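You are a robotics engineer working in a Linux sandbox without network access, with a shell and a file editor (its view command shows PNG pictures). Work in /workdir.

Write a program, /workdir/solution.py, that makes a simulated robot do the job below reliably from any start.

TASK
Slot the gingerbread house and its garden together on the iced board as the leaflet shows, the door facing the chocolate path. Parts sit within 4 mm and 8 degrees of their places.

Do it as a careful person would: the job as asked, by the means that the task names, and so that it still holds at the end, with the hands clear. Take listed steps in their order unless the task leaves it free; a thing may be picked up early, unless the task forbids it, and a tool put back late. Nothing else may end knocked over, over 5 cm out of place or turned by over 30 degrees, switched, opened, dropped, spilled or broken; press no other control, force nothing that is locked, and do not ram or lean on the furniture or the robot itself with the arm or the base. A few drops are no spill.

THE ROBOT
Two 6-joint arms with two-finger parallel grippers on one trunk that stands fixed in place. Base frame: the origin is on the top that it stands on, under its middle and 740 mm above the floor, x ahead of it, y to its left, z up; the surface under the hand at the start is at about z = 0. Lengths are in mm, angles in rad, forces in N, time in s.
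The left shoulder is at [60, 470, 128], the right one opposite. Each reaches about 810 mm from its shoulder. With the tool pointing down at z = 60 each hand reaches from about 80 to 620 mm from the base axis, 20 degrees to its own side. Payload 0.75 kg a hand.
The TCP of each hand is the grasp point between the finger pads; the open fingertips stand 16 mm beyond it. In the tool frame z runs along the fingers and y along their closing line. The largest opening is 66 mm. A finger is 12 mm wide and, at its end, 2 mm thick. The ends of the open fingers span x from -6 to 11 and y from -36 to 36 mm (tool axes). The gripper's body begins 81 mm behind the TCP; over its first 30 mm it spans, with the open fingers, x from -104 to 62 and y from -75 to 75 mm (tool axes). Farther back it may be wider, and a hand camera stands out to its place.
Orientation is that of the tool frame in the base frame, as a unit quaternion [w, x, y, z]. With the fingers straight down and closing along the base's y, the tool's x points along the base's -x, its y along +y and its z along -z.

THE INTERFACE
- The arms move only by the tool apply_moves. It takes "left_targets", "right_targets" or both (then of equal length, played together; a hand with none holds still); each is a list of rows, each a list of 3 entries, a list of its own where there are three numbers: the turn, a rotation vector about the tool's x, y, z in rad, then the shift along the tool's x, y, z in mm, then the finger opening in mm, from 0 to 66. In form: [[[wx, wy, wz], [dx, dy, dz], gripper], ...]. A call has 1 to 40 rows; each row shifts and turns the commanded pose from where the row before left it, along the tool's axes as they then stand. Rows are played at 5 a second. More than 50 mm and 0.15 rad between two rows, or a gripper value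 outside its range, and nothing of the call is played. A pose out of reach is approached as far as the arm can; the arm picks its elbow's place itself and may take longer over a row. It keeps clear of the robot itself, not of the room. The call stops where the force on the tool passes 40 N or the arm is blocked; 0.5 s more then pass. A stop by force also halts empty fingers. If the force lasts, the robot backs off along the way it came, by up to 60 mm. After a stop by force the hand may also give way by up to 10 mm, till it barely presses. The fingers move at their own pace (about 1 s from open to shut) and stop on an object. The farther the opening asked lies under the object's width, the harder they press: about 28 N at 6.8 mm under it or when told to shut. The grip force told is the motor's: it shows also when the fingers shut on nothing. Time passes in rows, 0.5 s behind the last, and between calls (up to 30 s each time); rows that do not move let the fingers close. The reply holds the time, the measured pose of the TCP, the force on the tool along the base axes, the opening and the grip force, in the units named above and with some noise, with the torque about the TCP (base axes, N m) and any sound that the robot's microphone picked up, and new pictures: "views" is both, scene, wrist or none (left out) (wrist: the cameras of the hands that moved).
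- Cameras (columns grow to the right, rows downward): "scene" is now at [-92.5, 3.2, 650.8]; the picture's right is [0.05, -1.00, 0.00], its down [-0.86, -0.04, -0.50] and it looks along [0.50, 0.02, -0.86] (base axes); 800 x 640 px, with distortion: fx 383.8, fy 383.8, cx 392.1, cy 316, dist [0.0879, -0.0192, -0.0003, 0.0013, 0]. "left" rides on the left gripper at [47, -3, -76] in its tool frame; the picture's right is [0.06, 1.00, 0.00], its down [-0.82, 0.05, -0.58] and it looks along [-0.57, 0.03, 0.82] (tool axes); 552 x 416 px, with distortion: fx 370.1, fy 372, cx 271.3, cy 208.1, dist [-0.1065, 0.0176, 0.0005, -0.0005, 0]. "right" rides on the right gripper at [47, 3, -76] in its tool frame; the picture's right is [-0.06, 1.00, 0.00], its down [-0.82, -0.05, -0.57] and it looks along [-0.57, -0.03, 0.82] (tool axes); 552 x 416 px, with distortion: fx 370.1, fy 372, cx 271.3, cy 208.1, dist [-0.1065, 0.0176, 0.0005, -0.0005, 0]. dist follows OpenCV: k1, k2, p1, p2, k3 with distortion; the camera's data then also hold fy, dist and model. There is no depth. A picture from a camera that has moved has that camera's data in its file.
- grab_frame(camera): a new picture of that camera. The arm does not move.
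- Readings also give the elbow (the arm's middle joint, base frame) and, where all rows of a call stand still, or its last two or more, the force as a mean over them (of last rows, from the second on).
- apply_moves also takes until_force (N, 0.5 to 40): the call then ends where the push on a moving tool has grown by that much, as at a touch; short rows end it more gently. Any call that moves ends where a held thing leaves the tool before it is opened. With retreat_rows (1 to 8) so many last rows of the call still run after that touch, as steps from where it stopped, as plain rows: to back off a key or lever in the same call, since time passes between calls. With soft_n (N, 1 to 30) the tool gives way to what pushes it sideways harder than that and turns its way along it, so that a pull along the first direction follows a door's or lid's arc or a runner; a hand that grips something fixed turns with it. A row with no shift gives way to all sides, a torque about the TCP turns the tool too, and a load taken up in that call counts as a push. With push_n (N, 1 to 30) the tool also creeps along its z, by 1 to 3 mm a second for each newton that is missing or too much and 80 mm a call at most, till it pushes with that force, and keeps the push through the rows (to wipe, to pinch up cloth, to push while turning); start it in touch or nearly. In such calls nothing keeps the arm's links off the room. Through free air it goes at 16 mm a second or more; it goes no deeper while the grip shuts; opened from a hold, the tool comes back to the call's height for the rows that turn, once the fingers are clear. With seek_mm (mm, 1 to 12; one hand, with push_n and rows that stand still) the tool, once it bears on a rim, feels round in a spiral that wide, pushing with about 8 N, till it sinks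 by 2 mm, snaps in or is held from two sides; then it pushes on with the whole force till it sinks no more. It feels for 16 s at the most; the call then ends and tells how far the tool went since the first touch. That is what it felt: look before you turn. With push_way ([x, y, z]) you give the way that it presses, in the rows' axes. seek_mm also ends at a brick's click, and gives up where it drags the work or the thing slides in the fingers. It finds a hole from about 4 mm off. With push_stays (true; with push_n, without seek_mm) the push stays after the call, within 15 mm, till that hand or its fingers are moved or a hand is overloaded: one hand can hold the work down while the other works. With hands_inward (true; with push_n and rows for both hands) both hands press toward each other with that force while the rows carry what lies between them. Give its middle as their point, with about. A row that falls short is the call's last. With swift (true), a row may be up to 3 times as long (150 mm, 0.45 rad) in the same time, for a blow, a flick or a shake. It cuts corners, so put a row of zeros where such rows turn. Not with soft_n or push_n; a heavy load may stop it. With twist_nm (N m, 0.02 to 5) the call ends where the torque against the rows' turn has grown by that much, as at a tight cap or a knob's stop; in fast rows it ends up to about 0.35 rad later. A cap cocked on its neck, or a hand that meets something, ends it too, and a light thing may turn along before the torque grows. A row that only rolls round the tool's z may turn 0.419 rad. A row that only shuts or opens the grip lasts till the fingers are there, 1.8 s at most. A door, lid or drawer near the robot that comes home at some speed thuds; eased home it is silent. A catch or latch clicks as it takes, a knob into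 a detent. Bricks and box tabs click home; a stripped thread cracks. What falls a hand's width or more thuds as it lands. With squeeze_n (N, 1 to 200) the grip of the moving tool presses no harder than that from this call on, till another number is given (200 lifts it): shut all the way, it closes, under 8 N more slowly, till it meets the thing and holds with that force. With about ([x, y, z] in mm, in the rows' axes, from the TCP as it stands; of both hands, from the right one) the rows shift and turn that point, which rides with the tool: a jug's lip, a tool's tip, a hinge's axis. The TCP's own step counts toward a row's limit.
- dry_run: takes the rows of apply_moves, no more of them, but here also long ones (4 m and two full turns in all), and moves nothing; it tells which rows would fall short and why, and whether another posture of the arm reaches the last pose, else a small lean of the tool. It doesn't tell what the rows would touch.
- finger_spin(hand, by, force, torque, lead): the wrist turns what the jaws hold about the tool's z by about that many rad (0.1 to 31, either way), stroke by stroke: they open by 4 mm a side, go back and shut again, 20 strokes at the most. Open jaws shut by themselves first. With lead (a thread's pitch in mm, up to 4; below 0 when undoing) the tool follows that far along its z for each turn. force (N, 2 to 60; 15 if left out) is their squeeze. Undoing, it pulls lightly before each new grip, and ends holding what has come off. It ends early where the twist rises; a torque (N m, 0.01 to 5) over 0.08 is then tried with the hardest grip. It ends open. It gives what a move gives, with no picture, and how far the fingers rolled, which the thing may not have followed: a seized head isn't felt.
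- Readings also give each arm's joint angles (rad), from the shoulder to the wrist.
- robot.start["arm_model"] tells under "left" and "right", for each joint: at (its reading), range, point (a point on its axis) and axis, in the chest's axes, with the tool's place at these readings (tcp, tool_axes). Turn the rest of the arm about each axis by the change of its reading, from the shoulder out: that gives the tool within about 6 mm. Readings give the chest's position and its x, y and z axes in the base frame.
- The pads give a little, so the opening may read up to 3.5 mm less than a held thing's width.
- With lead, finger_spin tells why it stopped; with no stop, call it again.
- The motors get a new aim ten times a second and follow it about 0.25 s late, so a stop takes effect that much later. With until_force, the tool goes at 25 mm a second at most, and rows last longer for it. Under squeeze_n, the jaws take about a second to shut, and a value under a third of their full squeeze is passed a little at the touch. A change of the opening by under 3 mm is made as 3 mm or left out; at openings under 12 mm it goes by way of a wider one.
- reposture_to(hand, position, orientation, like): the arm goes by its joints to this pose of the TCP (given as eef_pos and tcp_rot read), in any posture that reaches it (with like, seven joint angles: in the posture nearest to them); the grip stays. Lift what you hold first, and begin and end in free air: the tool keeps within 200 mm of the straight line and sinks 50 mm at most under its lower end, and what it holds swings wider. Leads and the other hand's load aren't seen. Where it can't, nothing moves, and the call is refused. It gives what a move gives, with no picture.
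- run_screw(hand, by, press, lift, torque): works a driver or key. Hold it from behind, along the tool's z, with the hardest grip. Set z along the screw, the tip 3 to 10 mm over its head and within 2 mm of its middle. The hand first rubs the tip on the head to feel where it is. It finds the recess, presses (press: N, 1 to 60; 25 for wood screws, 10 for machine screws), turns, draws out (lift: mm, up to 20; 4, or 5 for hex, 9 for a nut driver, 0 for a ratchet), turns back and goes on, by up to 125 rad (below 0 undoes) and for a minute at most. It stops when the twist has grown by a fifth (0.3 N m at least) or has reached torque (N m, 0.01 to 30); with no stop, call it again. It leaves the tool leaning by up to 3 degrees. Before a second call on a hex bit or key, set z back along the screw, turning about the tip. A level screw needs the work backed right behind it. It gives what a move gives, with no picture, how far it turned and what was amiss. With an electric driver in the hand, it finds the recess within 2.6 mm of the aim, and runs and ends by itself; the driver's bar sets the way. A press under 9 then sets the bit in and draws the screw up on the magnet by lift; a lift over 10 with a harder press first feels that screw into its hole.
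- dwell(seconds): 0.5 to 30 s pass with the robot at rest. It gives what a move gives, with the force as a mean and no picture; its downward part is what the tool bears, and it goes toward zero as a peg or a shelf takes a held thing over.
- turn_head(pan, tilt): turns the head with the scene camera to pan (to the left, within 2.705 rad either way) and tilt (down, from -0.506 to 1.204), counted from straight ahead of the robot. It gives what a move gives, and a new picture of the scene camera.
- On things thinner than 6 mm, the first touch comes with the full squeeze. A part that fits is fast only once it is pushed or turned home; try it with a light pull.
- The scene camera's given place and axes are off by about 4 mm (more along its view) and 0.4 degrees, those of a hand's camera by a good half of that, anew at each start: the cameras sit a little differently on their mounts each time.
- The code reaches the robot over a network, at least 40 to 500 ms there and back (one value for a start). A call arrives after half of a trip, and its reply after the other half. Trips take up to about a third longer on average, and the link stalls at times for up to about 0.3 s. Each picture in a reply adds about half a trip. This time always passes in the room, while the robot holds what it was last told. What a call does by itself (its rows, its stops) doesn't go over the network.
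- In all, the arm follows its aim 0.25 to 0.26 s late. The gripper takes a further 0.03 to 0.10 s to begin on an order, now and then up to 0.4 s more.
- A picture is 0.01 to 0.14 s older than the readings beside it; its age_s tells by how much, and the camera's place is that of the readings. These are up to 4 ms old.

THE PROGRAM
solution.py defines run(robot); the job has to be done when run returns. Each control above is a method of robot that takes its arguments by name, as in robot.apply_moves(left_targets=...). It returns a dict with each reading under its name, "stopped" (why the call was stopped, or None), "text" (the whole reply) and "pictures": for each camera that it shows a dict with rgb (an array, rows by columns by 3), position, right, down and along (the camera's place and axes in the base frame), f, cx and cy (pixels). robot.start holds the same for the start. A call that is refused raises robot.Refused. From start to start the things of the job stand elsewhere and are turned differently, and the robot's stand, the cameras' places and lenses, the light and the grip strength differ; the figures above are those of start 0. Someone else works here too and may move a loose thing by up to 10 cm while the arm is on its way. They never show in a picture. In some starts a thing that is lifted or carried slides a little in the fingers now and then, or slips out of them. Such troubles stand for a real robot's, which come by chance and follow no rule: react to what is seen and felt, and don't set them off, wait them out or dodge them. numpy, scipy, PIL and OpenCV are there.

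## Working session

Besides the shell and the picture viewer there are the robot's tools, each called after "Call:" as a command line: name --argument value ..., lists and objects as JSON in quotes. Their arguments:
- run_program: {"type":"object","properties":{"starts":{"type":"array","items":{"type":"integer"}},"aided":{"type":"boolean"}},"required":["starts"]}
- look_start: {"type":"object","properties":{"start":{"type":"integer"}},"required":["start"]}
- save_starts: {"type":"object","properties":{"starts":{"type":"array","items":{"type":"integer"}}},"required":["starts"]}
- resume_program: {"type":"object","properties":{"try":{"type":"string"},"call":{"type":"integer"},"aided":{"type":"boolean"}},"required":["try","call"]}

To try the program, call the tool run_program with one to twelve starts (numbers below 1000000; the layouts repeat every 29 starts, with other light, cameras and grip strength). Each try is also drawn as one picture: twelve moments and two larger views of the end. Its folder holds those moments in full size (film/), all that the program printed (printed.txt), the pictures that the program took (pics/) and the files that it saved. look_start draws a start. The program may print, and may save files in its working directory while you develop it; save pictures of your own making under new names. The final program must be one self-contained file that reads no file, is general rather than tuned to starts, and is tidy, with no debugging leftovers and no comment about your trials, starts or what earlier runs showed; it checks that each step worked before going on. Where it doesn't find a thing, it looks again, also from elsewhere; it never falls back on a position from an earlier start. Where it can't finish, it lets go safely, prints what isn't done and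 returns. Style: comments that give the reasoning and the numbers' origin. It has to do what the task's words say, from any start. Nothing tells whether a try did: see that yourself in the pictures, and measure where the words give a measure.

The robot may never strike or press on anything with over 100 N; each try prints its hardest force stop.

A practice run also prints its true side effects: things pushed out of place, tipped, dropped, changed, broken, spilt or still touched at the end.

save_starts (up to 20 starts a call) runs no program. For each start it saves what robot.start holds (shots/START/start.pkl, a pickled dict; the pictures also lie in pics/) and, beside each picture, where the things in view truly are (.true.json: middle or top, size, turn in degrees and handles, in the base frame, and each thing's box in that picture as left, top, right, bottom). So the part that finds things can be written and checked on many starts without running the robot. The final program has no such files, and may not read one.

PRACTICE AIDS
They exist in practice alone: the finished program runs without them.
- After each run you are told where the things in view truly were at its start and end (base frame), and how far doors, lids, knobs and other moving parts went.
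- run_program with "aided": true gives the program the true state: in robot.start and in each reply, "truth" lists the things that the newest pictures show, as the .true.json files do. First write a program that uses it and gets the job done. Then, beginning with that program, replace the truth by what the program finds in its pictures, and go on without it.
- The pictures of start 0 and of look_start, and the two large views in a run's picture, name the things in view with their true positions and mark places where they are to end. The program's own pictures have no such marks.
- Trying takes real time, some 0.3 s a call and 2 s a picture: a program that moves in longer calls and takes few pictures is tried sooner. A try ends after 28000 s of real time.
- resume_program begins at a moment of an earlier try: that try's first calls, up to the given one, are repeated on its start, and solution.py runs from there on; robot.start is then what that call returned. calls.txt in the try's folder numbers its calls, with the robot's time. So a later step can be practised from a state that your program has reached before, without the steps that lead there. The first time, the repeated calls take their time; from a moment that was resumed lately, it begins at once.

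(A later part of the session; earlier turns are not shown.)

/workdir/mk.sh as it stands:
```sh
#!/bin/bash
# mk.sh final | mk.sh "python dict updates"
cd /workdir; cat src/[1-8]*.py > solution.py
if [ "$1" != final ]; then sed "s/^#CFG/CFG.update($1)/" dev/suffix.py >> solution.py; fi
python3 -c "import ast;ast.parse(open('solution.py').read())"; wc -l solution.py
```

```bash
cd /workdir && ./mk.sh "verbose=0,troubles=9"
```

```text
2512 solution.py
```

Call:
run_program --starts '[94,96,98,106,109,114]'

```text
start 94: the program ran to its end; ended at 3068 s after 1755 calls; force stops 0; side effects: none; picture: runs/083_start94/film.png
truly, at the start (base frame, mm): iced house board middle [315.0, -4.0, 13.0], turned -1.0 degrees; gingerbread side wall middle [313.0, 364.0, 54.0], turned -98.0 degrees; door gable middle [363.0, 357.0, 67.0], turned -98.0 degrees; gingerbread roof panel middle [265.0, -325.0, 32.0], turned 0.0 degrees; biscuit tree middle [397.0, 231.0, 56.0], turned -98.0 degrees; biscuit fence middle [415.0, -197.0, 33.0], turned -90.0 degrees; lollipop middle [310.0, -169.0, 45.0], turned -90.0 degrees; gingerbread side wall middle [264.0, 370.0, 54.0], turned -98.0 degrees; window gable middle [412.0, 350.0, 67.0], turned -98.0 degrees; gingerbread roof panel middle [385.0, -325.0, 32.0], turned 0.0 degrees; biscuit tree middle [347.0, 238.0, 56.0], turned -98.0 degrees; biscuit fence middle [365.0, -197.0, 33.0], turned -90.0 degrees; lollipop middle [268.0, -135.0, 11.0], turned -119.0 degrees; gingerbread chimney middle [483.0, -150.0, 19.0], turned 9.0 degrees; gingerbread man middle [298.0, 245.0, 54.0], turned -98.0 degrees; biscuit snowman middle [248.0, 251.0, 54.0], turned -98.0 degrees
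truly, at the end (base frame, mm): iced house board middle [315.0, -4.0, 13.0], turned -1.0 degrees; gingerbread side wall middle [271.0, 32.0, 60.0], turned -91.0 degrees; door gable middle [315.0, -9.0, 85.0], turned 179.0 degrees; gingerbread roof panel middle [269.0, 32.0, 127.0], turned 179.0 degrees; biscuit tree middle [432.0, 54.0, 62.0], turned -1.0 degrees; biscuit fence middle [412.0, -105.0, 39.0], turned 179.0 degrees; lollipop middle [350.0, -79.0, 51.0], turned 179.0 degrees; gingerbread side wall middle [361.0, 30.0, 60.0], turned 89.0 degrees; window gable middle [316.0, 71.0, 85.0], turned -1.0 degrees; gingerbread roof panel middle [362.0, 31.0, 127.0], turned -1.0 degrees; biscuit tree middle [200.0, 57.0, 62.0], turned 179.0 degrees; biscuit fence middle [215.0, -102.0, 39.0], turned 179.0 degrees; lollipop middle [278.0, -79.0, 51.0], turned -1.0 degrees; gingerbread chimney middle [316.0, 33.0, 165.0], turned 179.0 degrees; gingerbread man middle [202.0, -47.0, 60.0], turned 179.0 degrees; biscuit snowman middle [426.0, -51.0, 60.0], turned 1.0 degrees

start 96: the program ran to its end; ended at 4258 s after 2260 calls; force stops 0; side effects: none; picture: runs/083_start96/film.png
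truly, at the start (base frame, mm): iced house board middle [329.0, 41.0, 13.0], turned -94.0 degrees; gingerbread side wall middle [324.0, 395.0, 54.0], turned -83.0 degrees; door gable middle [373.0, 401.0, 67.0], turned -83.0 degrees; gingerbread roof panel middle [265.0, -325.0, 32.0], turned 0.0 degrees; biscuit tree middle [437.0, 287.0, 56.0], turned -83.0 degrees; biscuit fence middle [415.0, -197.0, 33.0], turned -90.0 degrees; lollipop middle [461.0, -252.0, 5.0], turned 3.0 degrees; gingerbread side wall middle [274.0, 389.0, 54.0], turned -83.0 degrees; window gable middle [423.0, 406.0, 67.0], turned -83.0 degrees; gingerbread roof panel middle [401.0, -369.0, 32.0], turned -23.0 degrees; biscuit tree middle [387.0, 281.0, 56.0], turned -83.0 degrees; biscuit fence middle [365.0, -197.0, 33.0], turned -90.0 degrees; lollipop middle [324.0, -131.0, 5.0], turned 106.0 degrees; gingerbread chimney middle [459.0, -171.0, 23.0], turned -94.0 degrees; gingerbread man middle [337.0, 276.0, 54.0], turned -83.0 degrees; biscuit snowman middle [288.0, 270.0, 54.0], turned -83.0 degrees
truly, at the end (base frame, mm): iced house board middle [329.0, 41.0, 13.0], turned -94.0 degrees; gingerbread side wall middle [362.0, -6.0, 60.0], turned 177.0 degrees; door gable middle [325.0, 41.0, 85.0], turned 87.0 degrees; gingerbread roof panel middle [368.0, 85.0, 127.0], turned 87.0 degrees; biscuit tree middle [396.0, 153.0, 62.0], turned -93.0 degrees; biscuit fence middle [236.0, 146.0, 39.0], turned -94.0 degrees; lollipop middle [253.0, 10.0, 51.0], turned 88.0 degrees; gingerbread side wall middle [367.0, 84.0, 60.0], turned 177.0 degrees; window gable middle [404.0, 37.0, 85.0], turned -93.0 degrees; gingerbread roof panel middle [363.0, -7.0, 127.0], turned -93.0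 degrees; biscuit tree middle [382.0, -79.0, 62.0], turned -94.0 degrees; biscuit fence middle [223.0, -51.0, 39.0], turned -94.0 degrees; lollipop middle [257.0, 82.0, 51.0], turned 87.0 degrees; gingerbread chimney middle [364.0, 39.0, 165.0], turned -93.0 degrees; gingerbread man middle [292.0, 156.0, 60.0], turned -93.0 degrees; biscuit snowman middle [278.0, -68.0, 60.0], turned -93.0 degrees

start 98: the program ran to its end; ended at 3026 s after 1859 calls; force stops 0; side effects: none; picture: runs/083_start98/film.png
truly, at the start (base frame, mm): iced house board middle [320.0, 45.0, 13.0], turned -86.0 degrees; gingerbread side wall middle [299.0, 396.0, 54.0], turned -86.0 degrees; door gable middle [349.0, 399.0, 67.0], turned -86.0 degrees; gingerbread roof panel middle [265.0, -325.0, 32.0], turned 0.0 degrees; biscuit tree middle [407.0, 282.0, 56.0], turned -86.0 degrees; biscuit fence middle [415.0, -197.0, 33.0], turned -90.0 degrees; lollipop middle [284.0, -133.0, 5.0], turned 106.0 degrees; gingerbread side wall middle [249.0, 392.0, 54.0], turned -86.0 degrees; window gable middle [399.0, 402.0, 67.0], turned -86.0 degrees; gingerbread roof panel middle [385.0, -325.0, 32.0], turned 0.0 degrees; biscuit tree middle [357.0, 279.0, 56.0], turned -86.0 degrees; biscuit fence middle [365.0, -197.0, 33.0], turned -90.0 degrees; lollipop middle [467.0, -259.0, 5.0], turned 6.0 degrees; gingerbread chimney middle [489.0, -132.0, 19.0], turned -138.0 degrees; gingerbread man middle [307.0, 276.0, 54.0], turned -86.0 degrees; biscuit snowman middle [257.0, 273.0, 54.0], turned -86.0 degrees
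truly, at the end (base frame, mm): iced house board middle [320.0, 45.0, 13.0], turned -86.0 degrees; gingerbread side wall middle [358.0, 2.0, 60.0], turned -176.0 degrees; door gable middle [315.0, 44.0, 85.0], turned 94.0 degrees; gingerbread roof panel middle [359.0, 1.0, 127.0], turned -86.0 degrees; biscuit tree middle [387.0, -67.0, 62.0], turned -86.0 degrees; biscuit fence middle [227.0, -60.0, 39.0], turned 94.0 degrees; lollipop middle [243.0, 76.0, 51.0], turned 95.0 degrees; gingerbread side wall middle [352.0, 92.0, 60.0], turned -176.0 degrees; window gable middle [395.0, 50.0, 85.0], turned 94.0 degrees; gingerbread roof panel middle [352.0, 93.0, 127.0], turned 94.0 degrees; biscuit tree middle [373.0, 165.0, 62.0], turned 94.0 degrees; biscuit fence middle [214.0, 137.0, 39.0], turned -87.0 degrees; lollipop middle [248.0, 4.0, 51.0], turned 93.0 degrees; gingerbread chimney middle [356.0, 47.0, 165.0], turned 94.0 degrees; gingerbread man middle [268.0, 154.0, 60.0], turned -86.0 degrees; biscuit snowman middle [282.0, -70.0, 60.0], turned -85.0 degrees

start 106: the program ran to its end; ended at 2998 s after 1765 calls; force stops 0; side effects: none; picture: runs/083_start106/film.png
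truly, at the start (base frame, mm): iced house board middle [289.0, 28.0, 13.0], turned 176.0 degrees; gingerbread side wall middle [317.0, 376.0, 54.0], turned -93.0 degrees; door gable middle [367.0, 373.0, 67.0], turned -93.0 degrees; gingerbread roof panel middle [265.0, -325.0, 32.0], turned 0.0 degrees; biscuit tree middle [410.0, 250.0, 56.0], turned -93.0 degrees; biscuit fence middle [415.0, -197.0, 33.0], turned -90.0 degrees; lollipop middle [463.0, -260.0, 5.0], turned -18.0 degrees; gingerbread side wall middle [267.0, 379.0, 54.0], turned -93.0 degrees; window gable middle [417.0, 370.0, 67.0], turned -93.0 degrees; gingerbread roof panel middle [385.0, -325.0, 32.0], turned 0.0 degrees; biscuit tree middle [360.0, 253.0, 56.0], turned -93.0 degrees; biscuit fence middle [365.0, -197.0, 33.0], turned -90.0 degrees; lollipop middle [310.0, -222.0, 45.0], turned -90.0 degrees; gingerbread chimney middle [255.0, -214.0, 41.0], turned 51.0 degrees; gingerbread man middle [310.0, 256.0, 54.0], turned -93.0 degrees; biscuit snowman middle [260.0, 259.0, 54.0], turned -93.0 degrees
truly, at the end (base frame, mm): iced house board middle [289.0, 28.0, 13.0], turned 176.0 degrees; gingerbread side wall middle [242.0, -3.0, 60.0], turned -94.0 degrees; door gable middle [289.0, 34.0, 85.0], turned 176.0 degrees; gingerbread roof panel middle [240.0, -1.0, 127.0], turned 176.0 degrees; biscuit tree middle [399.0, -40.0, 62.0], turned -3.0 degrees; biscuit fence middle [199.0, 136.0, 39.0], turned 176.0 degrees; lollipop middle [259.0, 106.0, 51.0], turned 176.0 degrees; gingerbread side wall middle [331.0, -9.0, 60.0], turned 86.0 degrees; window gable middle [283.0, -46.0, 85.0], turned -4.0 degrees; gingerbread roof panel middle [333.0, -9.0, 127.0], turned -4.0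 degrees; biscuit tree middle [169.0, -23.0, 62.0], turned -4.0 degrees; biscuit fence middle [394.0, 120.0, 39.0], turned 176.0 degrees; lollipop middle [331.0, 101.0, 51.0], turned 176.0 degrees; gingerbread chimney middle [286.0, -5.0, 165.0], turned 176.0 degrees; gingerbread man middle [404.0, 64.0, 60.0], turned 176.0 degrees; biscuit snowman middle [180.0, 82.0, 60.0], turned -4.0 degrees

start 109: the program ran to its end; ended at 4587 s after 2261 calls; force stops 0; side effects: gb fence broken; gb fence broken; gb snowman broken; picture: runs/083_start109/film.png
truly, at the start (base frame, mm): iced house board middle [310.0, 42.0, 13.0], turned -90.0 degrees; gingerbread side wall middle [255.0, 386.0, 54.0], turned -88.0 degrees; door gable middle [305.0, 387.0, 67.0], turned -88.0 degrees; gingerbread roof panel middle [215.0, -325.0, 32.0], turned 0.0 degrees; biscuit tree middle [358.0, 269.0, 56.0], turned -88.0 degrees; biscuit fence middle [365.0, -197.0, 33.0], turned -90.0 degrees; lollipop middle [424.0, -178.0, 10.0], turned -134.0 degrees; gingerbread side wall middle [205.0, 384.0, 54.0], turned -88.0 degrees; window gable middle [355.0, 389.0, 67.0], turned -88.0 degrees; gingerbread roof panel middle [354.0, -337.0, 32.0], turned 98.0 degrees; biscuit tree middle [308.0, 267.0, 56.0], turned -88.0 degrees; biscuit fence middle [315.0, -197.0, 33.0], turned -90.0 degrees; lollipop middle [433.0, -230.0, 9.0], turned 133.0 degrees; gingerbread chimney middle [216.0, -185.0, 41.0], turned -89.0 degrees; gingerbread man middle [258.0, 266.0, 54.0], turned -88.0 degrees; biscuit snowman middle [208.0, 264.0, 54.0], turned -88.0 degrees
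truly, at the end (base frame, mm): iced house board middle [310.0, 42.0, 13.0], turned -90.0 degrees; gingerbread side wall middle [345.0, 88.0, 60.0], turned -180.0 degrees; door gable middle [305.0, 42.0, 85.0], turned 90.0 degrees; gingerbread roof panel middle [345.0, -4.0, 127.0], turned -90.0 degrees; biscuit tree middle [370.0, -73.0, 62.0], turned -89.0 degrees; biscuit fence middle [-14702.0, 4044.0, -60715.0], turned -89.0 degrees; lollipop middle [234.0, 78.0, 51.0], turned 88.0 degrees; gingerbread side wall middle [345.0, -2.0, 60.0], turned -180.0 degrees; window gable middle [385.0, 43.0, 85.0], turned 90.0 degrees; gingerbread roof panel middle [345.0, 89.0, 127.0], turned 90.0 degrees; biscuit tree middle [369.0, 159.0, 62.0], turned 91.0 degrees; biscuit fence middle [-14705.0, 10047.0, -60715.0], turned -90.0 degrees; lollipop middle [235.0, 6.0, 51.0], turned 91.0 degrees; gingerbread chimney middle [346.0, 43.0, 165.0], turned 90.0 degrees; gingerbread man middle [264.0, 154.0, 60.0], turned -89.0 degrees; biscuit snowman middle [-14705.0, 14044.0, -60694.0], turned -90.0 degrees

start 114: the program ran to its end; ended at 3771 s after 2012 calls; force stops 0; side effects: gb fence broken; picture: runs/083_start114/film.png
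truly, at the start (base frame, mm): iced house board middle [291.0, 39.0, 13.0], turned -14.0 degrees; gingerbread side wall middle [325.0, 403.0, 54.0], turned -89.0 degrees; door gable middle [375.0, 404.0, 67.0], turned -89.0 degrees; gingerbread roof panel middle [265.0, -325.0, 32.0], turned 0.0 degrees; biscuit tree middle [428.0, 285.0, 56.0], turned -89.0 degrees; biscuit fence middle [415.0, -197.0, 33.0], turned -90.0 degrees; lollipop middle [324.0, -132.0, 5.0], turned -107.0 degrees; gingerbread side wall middle [275.0, 401.0, 54.0], turned -89.0 degrees; window gable middle [425.0, 405.0, 67.0], turned -89.0 degrees; gingerbread roof panel middle [385.0, -325.0, 32.0], turned 0.0 degrees; biscuit tree middle [378.0, 284.0, 56.0], turned -89.0 degrees; biscuit fence middle [365.0, -197.0, 33.0], turned -90.0 degrees; lollipop middle [310.0, -222.0, 45.0], turned -90.0 degrees; gingerbread chimney middle [238.0, -166.0, 41.0], turned -177.0 degrees; gingerbread man middle [328.0, 283.0, 54.0], turned -89.0 degrees; biscuit snowman middle [278.0, 281.0, 54.0], turned -89.0 degrees
truly, at the end (base frame, mm): iced house board middle [291.0, 39.0, 13.0], turned -14.0 degrees; gingerbread side wall middle [255.0, 84.0, 60.0], turned -104.0 degrees; door gable middle [289.0, 34.0, 85.0], turned 166.0 degrees; gingerbread roof panel middle [254.0, 85.0, 127.0], turned 166.0 degrees; biscuit tree middle [418.0, 70.0, 62.0], turned 167.0 degrees; biscuit fence middle [-14651.0, 4044.0, -60715.0], turned -90.0 degrees; lollipop middle [239.0, -26.0, 51.0], turned 165.0 degrees; gingerbread side wall middle [343.0, 63.0, 60.0], turned 76.0 degrees; window gable middle [308.0, 112.0, 85.0], turned -14.0 degrees; gingerbread roof panel middle [344.0, 64.0, 127.0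], turned -14.0 degrees; biscuit tree middle [193.0, 124.0, 62.0], turned 166.0 degrees; biscuit fence middle [363.0, -81.0, 39.0], turned -14.0 degrees; lollipop middle [309.0, -43.0, 51.0], turned -18.0 degrees; gingerbread chimney middle [299.0, 75.0, 165.0], turned 166.0 degrees; gingerbread man middle [172.0, 21.0, 60.0], turned -13.0 degrees; biscuit snowman middle [389.0, -31.0, 60.0], turned -15.0 degrees
```

```bash
cd /workdir && ls && ls runs | tail -20 && cat sm && ./sm 083 | cut -c1-220 | head -120
```

```text
dev
mk.sh
mx.sh
mx2.sh
pics
pl
py
runs
shots
sm
solution.py
src
start0
tmp
073_start73
073_start77
073_start80
073_start83
073_start85
074_start65
075_start65
076_start65
077_start65
078_start67
079_start69
080_start67
081_start69
082_start65
083_start106
083_start109
083_start114
083_start94
083_start96
083_start98
#!/bin/bash
# sm RUN : summary of the troubles in each start of a run
cd /workdir; for d in runs/$1*; do echo "== $d"; grep -v '^$' $d/printed.txt | grep -E "${P:-Trying|!!|HARD|LOSE|slide|LAY|DRAG|shoved|END|TRUE|finished|Error|File|Giving}" | cut -c1-${W:-260} | tail -${N:-40}; done
== runs/083_start106
 478  808  480s   slide right 42 in 7, short 8.0, aside 0.9 f [-3.6, -0.4, 16.7]
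Trying again: the fingers missed the roof panel.
 489  828  492s   LOSE roof panel
 552  928  556s   slide right 30 in 18, short 7.4, aside 2.0 f [-2.8, 14.2, 4.6]
 687 1120  715s   LOSE wall
 796 1391  859s   slide left 21 in 5, short 12.0, aside 0.2 f [4.1, -5.5, -0.3]
 802 1401  869s   slide left 9 in 3, short 8.8, aside 0.5 f [-6.4, 7.7, -2.0]
Trying again: the left arm finds no clear way.
1326 2339 1509s   slide left 28 in 12, short 6.3, aside 2.0 f [-2.5, 15.1, 3.9]
1344 2359 1518s   slide left 28 in 9, short 1.9, aside 1.1 f [-1.9, 13.1, 1.3]
1519 2623 1672s    slide left 3 in 4, short 1.5, aside 1.9 f [-9.1, 6.4, 1.1]
1546 2651 1692s   slide left 42 in 9, short 18.9, aside 2.7 f [17.5, -11.5, -1.1]
  File "solution.py", line 2501, in run
  File "solution.py", line 2327, in build
  File "solution.py", line 2343, in retry
  File "solution.py", line 2309, in inspect
  File "solution.py", line 2079, in measure
AttributeError: 'NoneType' object has no attribute 'middle'
END wall 1.7 0.7; END wall None; END door gable 1.6 0.7; END window gable 1.6 0.8; END roof panel 1.0 0.2; END roof panel 0.8 0.2; END chimney 0.6 0.6; END tree 0.8 0.8; END tree 1.4 1.0; END man 0.7 0.6; END snowman 1.0
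1765 2998 1881s  finished
== runs/083_start109
 399  748  423s   HARD left 7.0 19.6
 413  767  437s    HARD left 7.0 19.4
 417  771  440s    HARD left 7.0 19.1
1086 1834 1099s    !! left None ['heard: crash'] [0.7, 0.3, 0.1]
Trying again: the snowman is not seen where it should be.
1113 1900 1161s   LAY DOWN left
1126 1927 1178s    LOSE snowman
Trying again: no snowman can be brought to its place.
Trying again: no snowman can be brought to its place.
Trying again: no snowman can be brought to its place.
1380 2746 1662s   slide right 25 in 10, short 1.8, aside 0.4 f [0.3, -8.7, 7.3]
1400 2770 1677s   slide right 36 in 14, short 3.8, aside 5.6 f [5.4, 10.3, 16.4]
1529 3011 1833s    !! right stopped in row 1 (right hand): the held thing left the tool; the commanded pose is now the measured one [] [-1.4, -2.1, 0.8]
Trying again: the right arm stopped: stopped in row 1 (right hand): the held thing left the tool; the commanded pose is now the measured one.
1902 3715 2216s    !! left None ['heard: crash'] [0.8, 1.4, -2.8]
1903 3716 2217s    HARD left 0.0 26.4
1903 3716 2217s    !! left stopped in row 1 (left hand): the held thing left the tool; the commanded pose is now the measured one [] [-2.4, 0.6, -1.3]
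Trying again: the left arm stopped: stopped in row 1 (left hand): the held thing left the tool; the commanded pose is now the measured one.
1914 3728 2220s   LOSE fence
2123 4161 2440s    !! left None ['heard: crash'] [1.4, -2.0, 0.8]
Trying again: the fingers missed the fence.
2150 4204 2458s   LOSE fence
Trying again: no fence can be brought to its place.
Trying again: no fence can be brought to its place.
END wall 1.8 0.6; END wall 1.2 0.4; END door gable 1.8 1.0; END window gable 1.6 1.1; END roof panel 1.4 0.2; END roof panel 1.7 0.2; END chimney 1.4 0.7; END tree 0.9 0.4; END tree 1.5 1.7; END man 1.0 1.0; END snowman 
2261 4587 2648s  finished
== runs/083_start114
  62  203  162s  DRAG find_shove [ 333.4 -128.     3.6] ('right', '12', array([ 344. , -128.1,   11. ]), array([ 0. , -0.2, -1. ]), array([  0.6, -40. ,   0. ])) 3s
  93  246  178s  LOSE lollipop
 337  596  364s    slide left 9 in 5, short 3.0, aside 1.1 f [0.3, -2.2, 14.6]
 362  628  389s   slide left 25 in 9, short 5.9, aside 5.6 f [2.6, 6.7, 14.1]
 650  984  593s   slide right 27 in 10, short 8.2, aside 1.1 f [13.6, 10.7, 0.9]
 661  997  607s   slide right 11 in 8, short 8.0, aside 0.5 f [14.6, 12.2, 1.4]
 667 1004  615s   slide right 18 in 3, short 15.3, aside 0.6 f [-7.5, -7.2, -4.1]
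1191 1719 1136s   slide right 22 in 12, short 2.0, aside 0.3 f [2.4, 1.8, 9.3]
1228 1765 1173s   slide right 36 in 11, short 1.8, aside 0.3 f [5.3, 2.8, 14.1]
1455 2061 1347s    !! right None ['heard: crash'] [2.3, 0.3, 1.1]
Trying again: the fingers missed the fence.
1469 2081 1363s   LOSE fence
Trying again: no fence can be brought to its place.
Trying again: no fence can be brought to its place.
Trying again: no fence can be brought to its place.
Trying again: no fence can be brought to its place.
Trying again: no fence can be brought to its place.
Trying again: no fence can be brought to its place.
Trying again: no fence can be brought to its place.
Trying again: no fence can be brought to its place.
END wall 1.0 0.7; END wall 0.9 0.8; END door gable 1.1 0.4; END window gable 1.6 0.7; END roof panel 1.7 0.4; END roof panel 2.2 0.2; END chimney 1.4 1.8; END tree 0.4 0.7; END tree 0.5 0.9; END man 0.6 0.6; END snowman 
2012 3771 2228s  finished
== runs/083_start94
  60  223  166s  DRAG find_shove [ 268.5 -138.1   15.4] ('right', '-3', array([ 350.4, -135.3,   11. ]), array([-0.1,  0.1, -1. ]), array([ -0.1, -40. ,   0. ])) 1s
  93  286  187s  LOSE lollipop
 121  354  225s   slide right 43 in 11, short 4.0, aside 1.0 f [4.2, -0.2, 15.6]
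Trying again: the lollipop is not seen where it should be.
1464 2561 1597s   slide right 43 in 10, short 2.0, aside 0.3 f [-2.1, 8.4, 17.6]
END wall 0.9 0.6; END wall 1.1 0.3; END door gable 0.7 0.9; END window gable 1.6 0.5; END roof panel 0.8 0.3; END roof panel 0.6 0.2; END chimney 3.2 1.0; END tree 0.2 0.6; END tree 0.8 0.6; END man 0.8 0.3; END snowman 
1755 3068 1874s  finished
== runs/083_start96
  74  229  172s  DRAG find_shove [ 326.8 -128.9    5.3] ('right', '11', array([ 292.2, -130.6,   11. ]), array([ 0. , -0.2, -1. ]), array([  0.5, -40. ,   0. ])) 1s
 105  273  186s  LOSE lollipop
 151  391  247s   slide right 43 in 11, short 1.5, aside 0.6 f [2.2, 1.0, 11.8]
Trying again: no chimney can be brought to its place.
Trying again: no chimney can be brought to its place.
Trying again: no chimney can be brought to its place.
Trying again: no chimney can be brought to its place.
1370 2414 1420s   slide left 24 in 8, short 9.1, aside 0.7 f [9.1, -19.3, 4.0]
1394 2448 1448s   slide left 23 in 7, short 6.6, aside 0.1 f [2.8, -5.8, 2.8]
1453 2550 1544s   slide left 60 in 12, short 2.5, aside 0.3 f [0.0, 9.1, 7.2]
1515 2656 1624s   slide right 42 in 10, short 5.3, aside 1.7 f [3.4, -3.9, 8.9]
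Trying again: no chimney can be brought to its place.
Trying again: no chimney can be brought to its place.
Trying again: no chimney can be brought to its place.
Trying again: no chimney can be brought to its place.
END wall 0.9 0.6; END wall 1.4 1.1; END door gable 2.0 0.5; END window gable 0.9 0.5; END roof panel 1.6 0.2; END roof panel 1.5 0.3; END chimney 0.4 1.6; END tree 0.7 0.7; END tree 0.5 0.4; END man 0.6 0.8; END snowman 
2260 4258 2456s  finished
== runs/083_start98
  62  233  165s  DRAG find_shove [ 288.7 -130.5    5.7] ('right', '12', array([ 339.8, -128.7,   11. ]), array([ 0. , -0.2, -1. ]), array([  0.6, -40. ,   0. ])) 1s
  93  278  180s  LOSE lollipop
 384  704  391s   slide left 48 in 8, short 12.6, aside 1.3 f [-11.0, 18.1, -6.1]
 743 1226  697s    !! right stopped in row 7 (right hand): the held thing left the tool; the commanded pose is now the measured one [] [-2.2, -1.7, -1.1]
Trying again: the right arm stopped: stopped in row 7 (right hand): the held thing left the tool; the commanded pose is now the measured one.
 745 1228  697s   LOSE roof panel
 885 1429  828s   slide right 21 in 8, short 3.0, aside 0.2 f [-1.9, -3.5, 6.0]
1067 1706 1016s   slide left 21 in 8, short 1.6, aside 1.1 f [2.0, -9.0, 11.8]
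END wall 0.7 0.7; END wall 0.3 0.2; END door gable 0.9 1.3; END window gable 0.8 1.0; END roof panel 1.4 0.5; END roof panel 0.5 0.5; END chimney 0.8 0.5; END tree 0.5 0.6; END tree 0.5 0.6; END man 0.9 0.4; END snowman 
1859 3026 1880s  finished
```

```bash
cd /workdir && cat src/50_arm.py
```

```text
# --------------------------------------------------------------------------- moving

SQUEEZE = 7.9       # N; under 8 N the fingers close slowly, and the small biscuits crack at a little over 20
LEVER = np.array([450., 450, 350, 150, 200, 80])        # about how far each joint moves the hand, in mm per rad
BAND_SPREAD = np.array([6, 14, 10, 6, 8, 6]) / 1000     # how much the dead band varies with posture and load


def extent(side, a, b):
    """How far the tool shifts and turns from joint angles a to b, at its fastest rate."""
    T = forward(side, np.linspace(a, b, 9))
    steps = inverse(T[:-1]) @ T[1:]
    return 8 * norm(steps[:, :3, 3]).max(), max(8 * norm(turn_of(steps)).max(), np.abs(b - a).max())


def dead_band(q):
    """By how much a joint's aim has to lead it before it gives way, backward and forward. This is
    friction as the readings show it, lopsided by the weight that shoulder and elbow carry."""
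    reach = UPPER_ARM[0] * np.cos(q[1]) + UPPER_ARM[2] * np.sin(q[1]) + FOREARM * np.sin(q[1] + q[2])
    return np.array([[-3.2, -0.095 * reach, -12.5, -3, -4, -3], [3.2, -3, 0.5, 3, 4.3, 2.5]]) / 1000


class Arm:
    """One arm. Its true joint angles q are the motors' plus offsets that calibration finds."""

    def __init__(self, robot, side, both):
        self.robot, self.side, self.both = robot, side, both
        self.lens = robot.start["pictures"][side]
        self.camera = self.mount = inverse(read_tool(robot.start, side)) @ camera_pose(self.lens)
        self.offset, self.opening = np.zeros(6), 66.0
        self.load = self.grip = None
        self.margin = 35.0      # till it is calibrated, the hand may be 25 mm from where it is read
        self.read(robot.start)
        self.aim, self.band = self.motors, dead_band(self.q)

    def read(self, reply):
        self.motors = read_joints(reply, self.side)
        self.gap, self.squeeze = reply[self.side + "_finger_gap"], reply[self.side + "_finger_force"]
        self.upthrust = reply[self.side + "_ft_force"][2]
        self.q = self.motors + self.offset
        self.T = forward(self.side, self.q)

    def solids(self):
        return arm_solids(self.side, self.q, self.gap + 5 * bool(self.load))       # the fingers' roots spread under load

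    def clearance(self, q, solids):
        cargo = None if self.load is None else apply(self.load.local, self.load.shape.skin)
        return clearance(self.side, q, self.gap + 2 if self.load else self.opening, solids, cargo)

    def held_by(self):
        """The grip as it has turned out, in an array of one."""
        grips = np.array([self.grip])
        grips["T"], grips["cost"] = inverse(self.load.local), 0
        return grips

    def call(self, control, **arguments):
        try:
            reply = control(**arguments)
        except self.robot.Refused as refusal:
            raise Trouble(f"a move was refused: {refusal}") from refusal
        for arm in self.both:
            arm.read(reply)
        return reply

    def rezero(self):
        """Rows count from the commanded pose, which no reading tells and which drifts by a millimetre
        every few hundred rows. This sets it anew, to where the joints rest; if refused, it stays as it is."""
        aim = self.motors + dead_band(self.q).mean(0)
        T = forward(self.side, aim)
        x, y, z, w = Rotation.from_matrix(T[:3, :3]).as_quat()
        with contextlib.suppress(Trouble):
            self.call(self.robot.reposture_to, hand=self.side, position=T[:3, 3].tolist(), orientation=[w, x, y, z],
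                      like=np.insert(aim * JOINT_SIGN[self.side], 2, 0).tolist())
            self.aim, self.band = aim, dead_band(self.q)

    def play(self, aims, **options):
        """Commands these motor angles, one in each row."""
        for chunk in np.array_split(aims, 1 + (len(aims) - 1) // 40):
            T = forward(self.side, np.vstack([self.aim, chunk]))
            rows = [[turn_of(step).round(8).tolist(), step[:3, 3].round(6).tolist(), self.opening]
                    for step in inverse(T[:-1]) @ T[1:]]
            reply = self.call(self.robot.apply_moves, **{self.side + "_targets": rows}, **options)
            self.aim = chunk[-1]
            if reply["stopped"] or "out of reach" in reply["text"]:
                self.aim = self.motors
                self.rezero()
                raise Trouble(f"the {self.side} arm stopped: {reply['stopped'] or 'out of reach'}")
        return reply

    def rest(self, rows, **options):
        """Aims at the middle of the dead band, where the joints do not creep."""
        return self.play([self.motors + self.band.mean(0)] * rows, **options)

    def move_fingers(self, opening):
        self.opening = float(opening)
        self.play([self.aim], squeeze_n=SQUEEZE)
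        self.call(self.robot.dwell, seconds=1)

    def set_opening(self, opening):
        if abs(opening - self.opening) > 0.1:
            self.rest(1)
            self.move_fingers(opening)

    def grasp(self, width):
        """Under 12 mm the fingers close in steps of some 3 mm till they press hard enough, and on biscuit one step
        too many doubles the force. So they first stop 1.35 mm short of the part, which may take some tries.
        From there the last step gives 11 to 17 N, so far over the squeeze that no further one follows."""
        wide, asked = self.opening, width + 1
        self.rest(1)
        for attempt in range(12):
            if attempt:
                self.move_fingers(min(wide, width + 9) - attempt % 3 * 0.5)
            self.move_fingers(asked)
            astray = self.gap - (width + 1.35)
            if width > 12 or -0.3 < astray < 0.27 + 0.05 * attempt or astray > 0.5 and self.squeeze > 5:
                break
            asked -= 0.3 * np.clip(astray, -1, 1)
        self.move_fingers(0)

    def travel(self, path, **options):
        """Follows straight lines in joint space, at up to 150 mm/s, easing into each corner."""
        aims = []
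        for a, b in zip(path, path[1:]):
            distance, turn = extent(self.side, a, b)
            count = int(max(distance / 30, turn / 0.12)) + 3
            pace = np.minimum(np.minimum(np.arange(count) + 1, count - np.arange(count)), 3)
            forward_share = np.clip(0.5 + (b - a) / 0.04, 0, 1)
            for q in a + np.outer(np.cumsum(pace) / pace.sum(), b - a):
                back, ahead = dead_band(q)
                aims.append(q - self.offset + back + (ahead - back) * forward_share)
        self.play(aims + aims[-1:], **options)
        self.band = dead_band(self.q)

    def miss(self, goal, point):
        return apply(goal, point) - apply(self.T, point)

    def askew(self, goal):
        return norm(turn_of(inverse(self.T) @ goal)) / DEG

    def nudge(self, goal, point, way, play):
        """One small step toward a tool pose. The robot ignores turns under about 0.6 degrees, so while the
        tool is within play degrees, the three big joints alone keep point (tool axes) on its line along way."""
        step = solve_joints(self.side, goal) - self.q
        J = jacobian(self.side, self.q)
        J[:3] += np.cross(J[3:].T, self.T[:3, :3] @ point).T
        if self.askew(goal) < play:
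            miss = self.miss(goal, point)
            onward = (miss @ way) * way
            step = np.linalg.solve(J, np.r_[onward, 0, 0, 0])
            step[:3] += np.linalg.solve(J[:3, :3], miss - onward)
        step /= max(np.abs(step).max() / 0.07, norm(J[:3] @ step) / 15, 1)
        moving, side = np.abs(step) * (norm(J[:3].T) + 60) > 0.3, ((step > 0).astype(int), np.arange(6))
        self.play([self.motors + step * moving + np.where(moving, self.band[side], self.band.mean(0))])
        # The lead that is left over hints at the right one for the next step that way.
        self.band[side] += 0.4 * moving * (self.aim - self.motors - self.band[side])
        self.band = np.clip(self.band, dead_band(self.q) - BAND_SPREAD, dead_band(self.q) + BAND_SPREAD)

    def settle(self, goal, point, way):
        """Brings point near to its goal, above all across way, the direction in which it will go on."""
        if norm(self.miss(goal, point)) > 10 or self.askew(goal) > 3:
            self.travel([self.q, solve_joints(self.side, goal)])
        self.rezero()
        for _ in range(6):
            miss = self.miss(goal, point)
            if norm(np.cross(miss, way)) < 1.5 and abs(miss @ way) < 3 and self.askew(goal) < 1.2:
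                break
            self.nudge(goal, point, way, 0.7)

    def slide(self, goal, point, way, pace, entry=np.inf):
        """Goes along way to goal in steps of pace mm, keeping point on its line, and tells how far short it ended.
        Something has to find its way in entry mm before the goal, so it waits there till it is lined up.
        It gives up after three steps in vain, and sooner where it bears down: 4 N of the reading are
        friction, a part slips into its slot at under 10, and a roof panel cracks at about 20."""
        stalls = strain = waits = 0
        for _ in range(int(2 * abs(self.miss(goal, point) @ way) / pace) + 20):
            miss = self.miss(goal, point)
            left = miss @ way
            if left < 0.6 or stalls == 3 or strain > 4:
                break
            step = min(left, max(left / 3, 2.0), 2.0 if stalls else pace)
            if left > entry and left - step < entry + 2.5:
                lined_up = norm(np.cross(miss, way)) < 0.6 + 0.08 * waits and self.askew(goal) < 1 + 0.1 * waits
                step = min(left, 4.5) if lined_up and left < entry + 4.5 else left - entry - 2.5
                waits += 1
            self.nudge(shift((step - left) * way) @ goal, point, way, 0.7 if left > entry else 1.5)
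            made = left - self.miss(goal, point) @ way
            stalls = (stalls + 1) * (made < 0.3 * step and (step >= 2 or left < entry))
            strain = (strain + self.upthrust - 10) * (self.upthrust > 10 and way[2] < -0.5 and made < 0.6 * step)
        if stalls or strain:
            self.band = dead_band(self.q)
        return self.miss(goal, point) @ way
```

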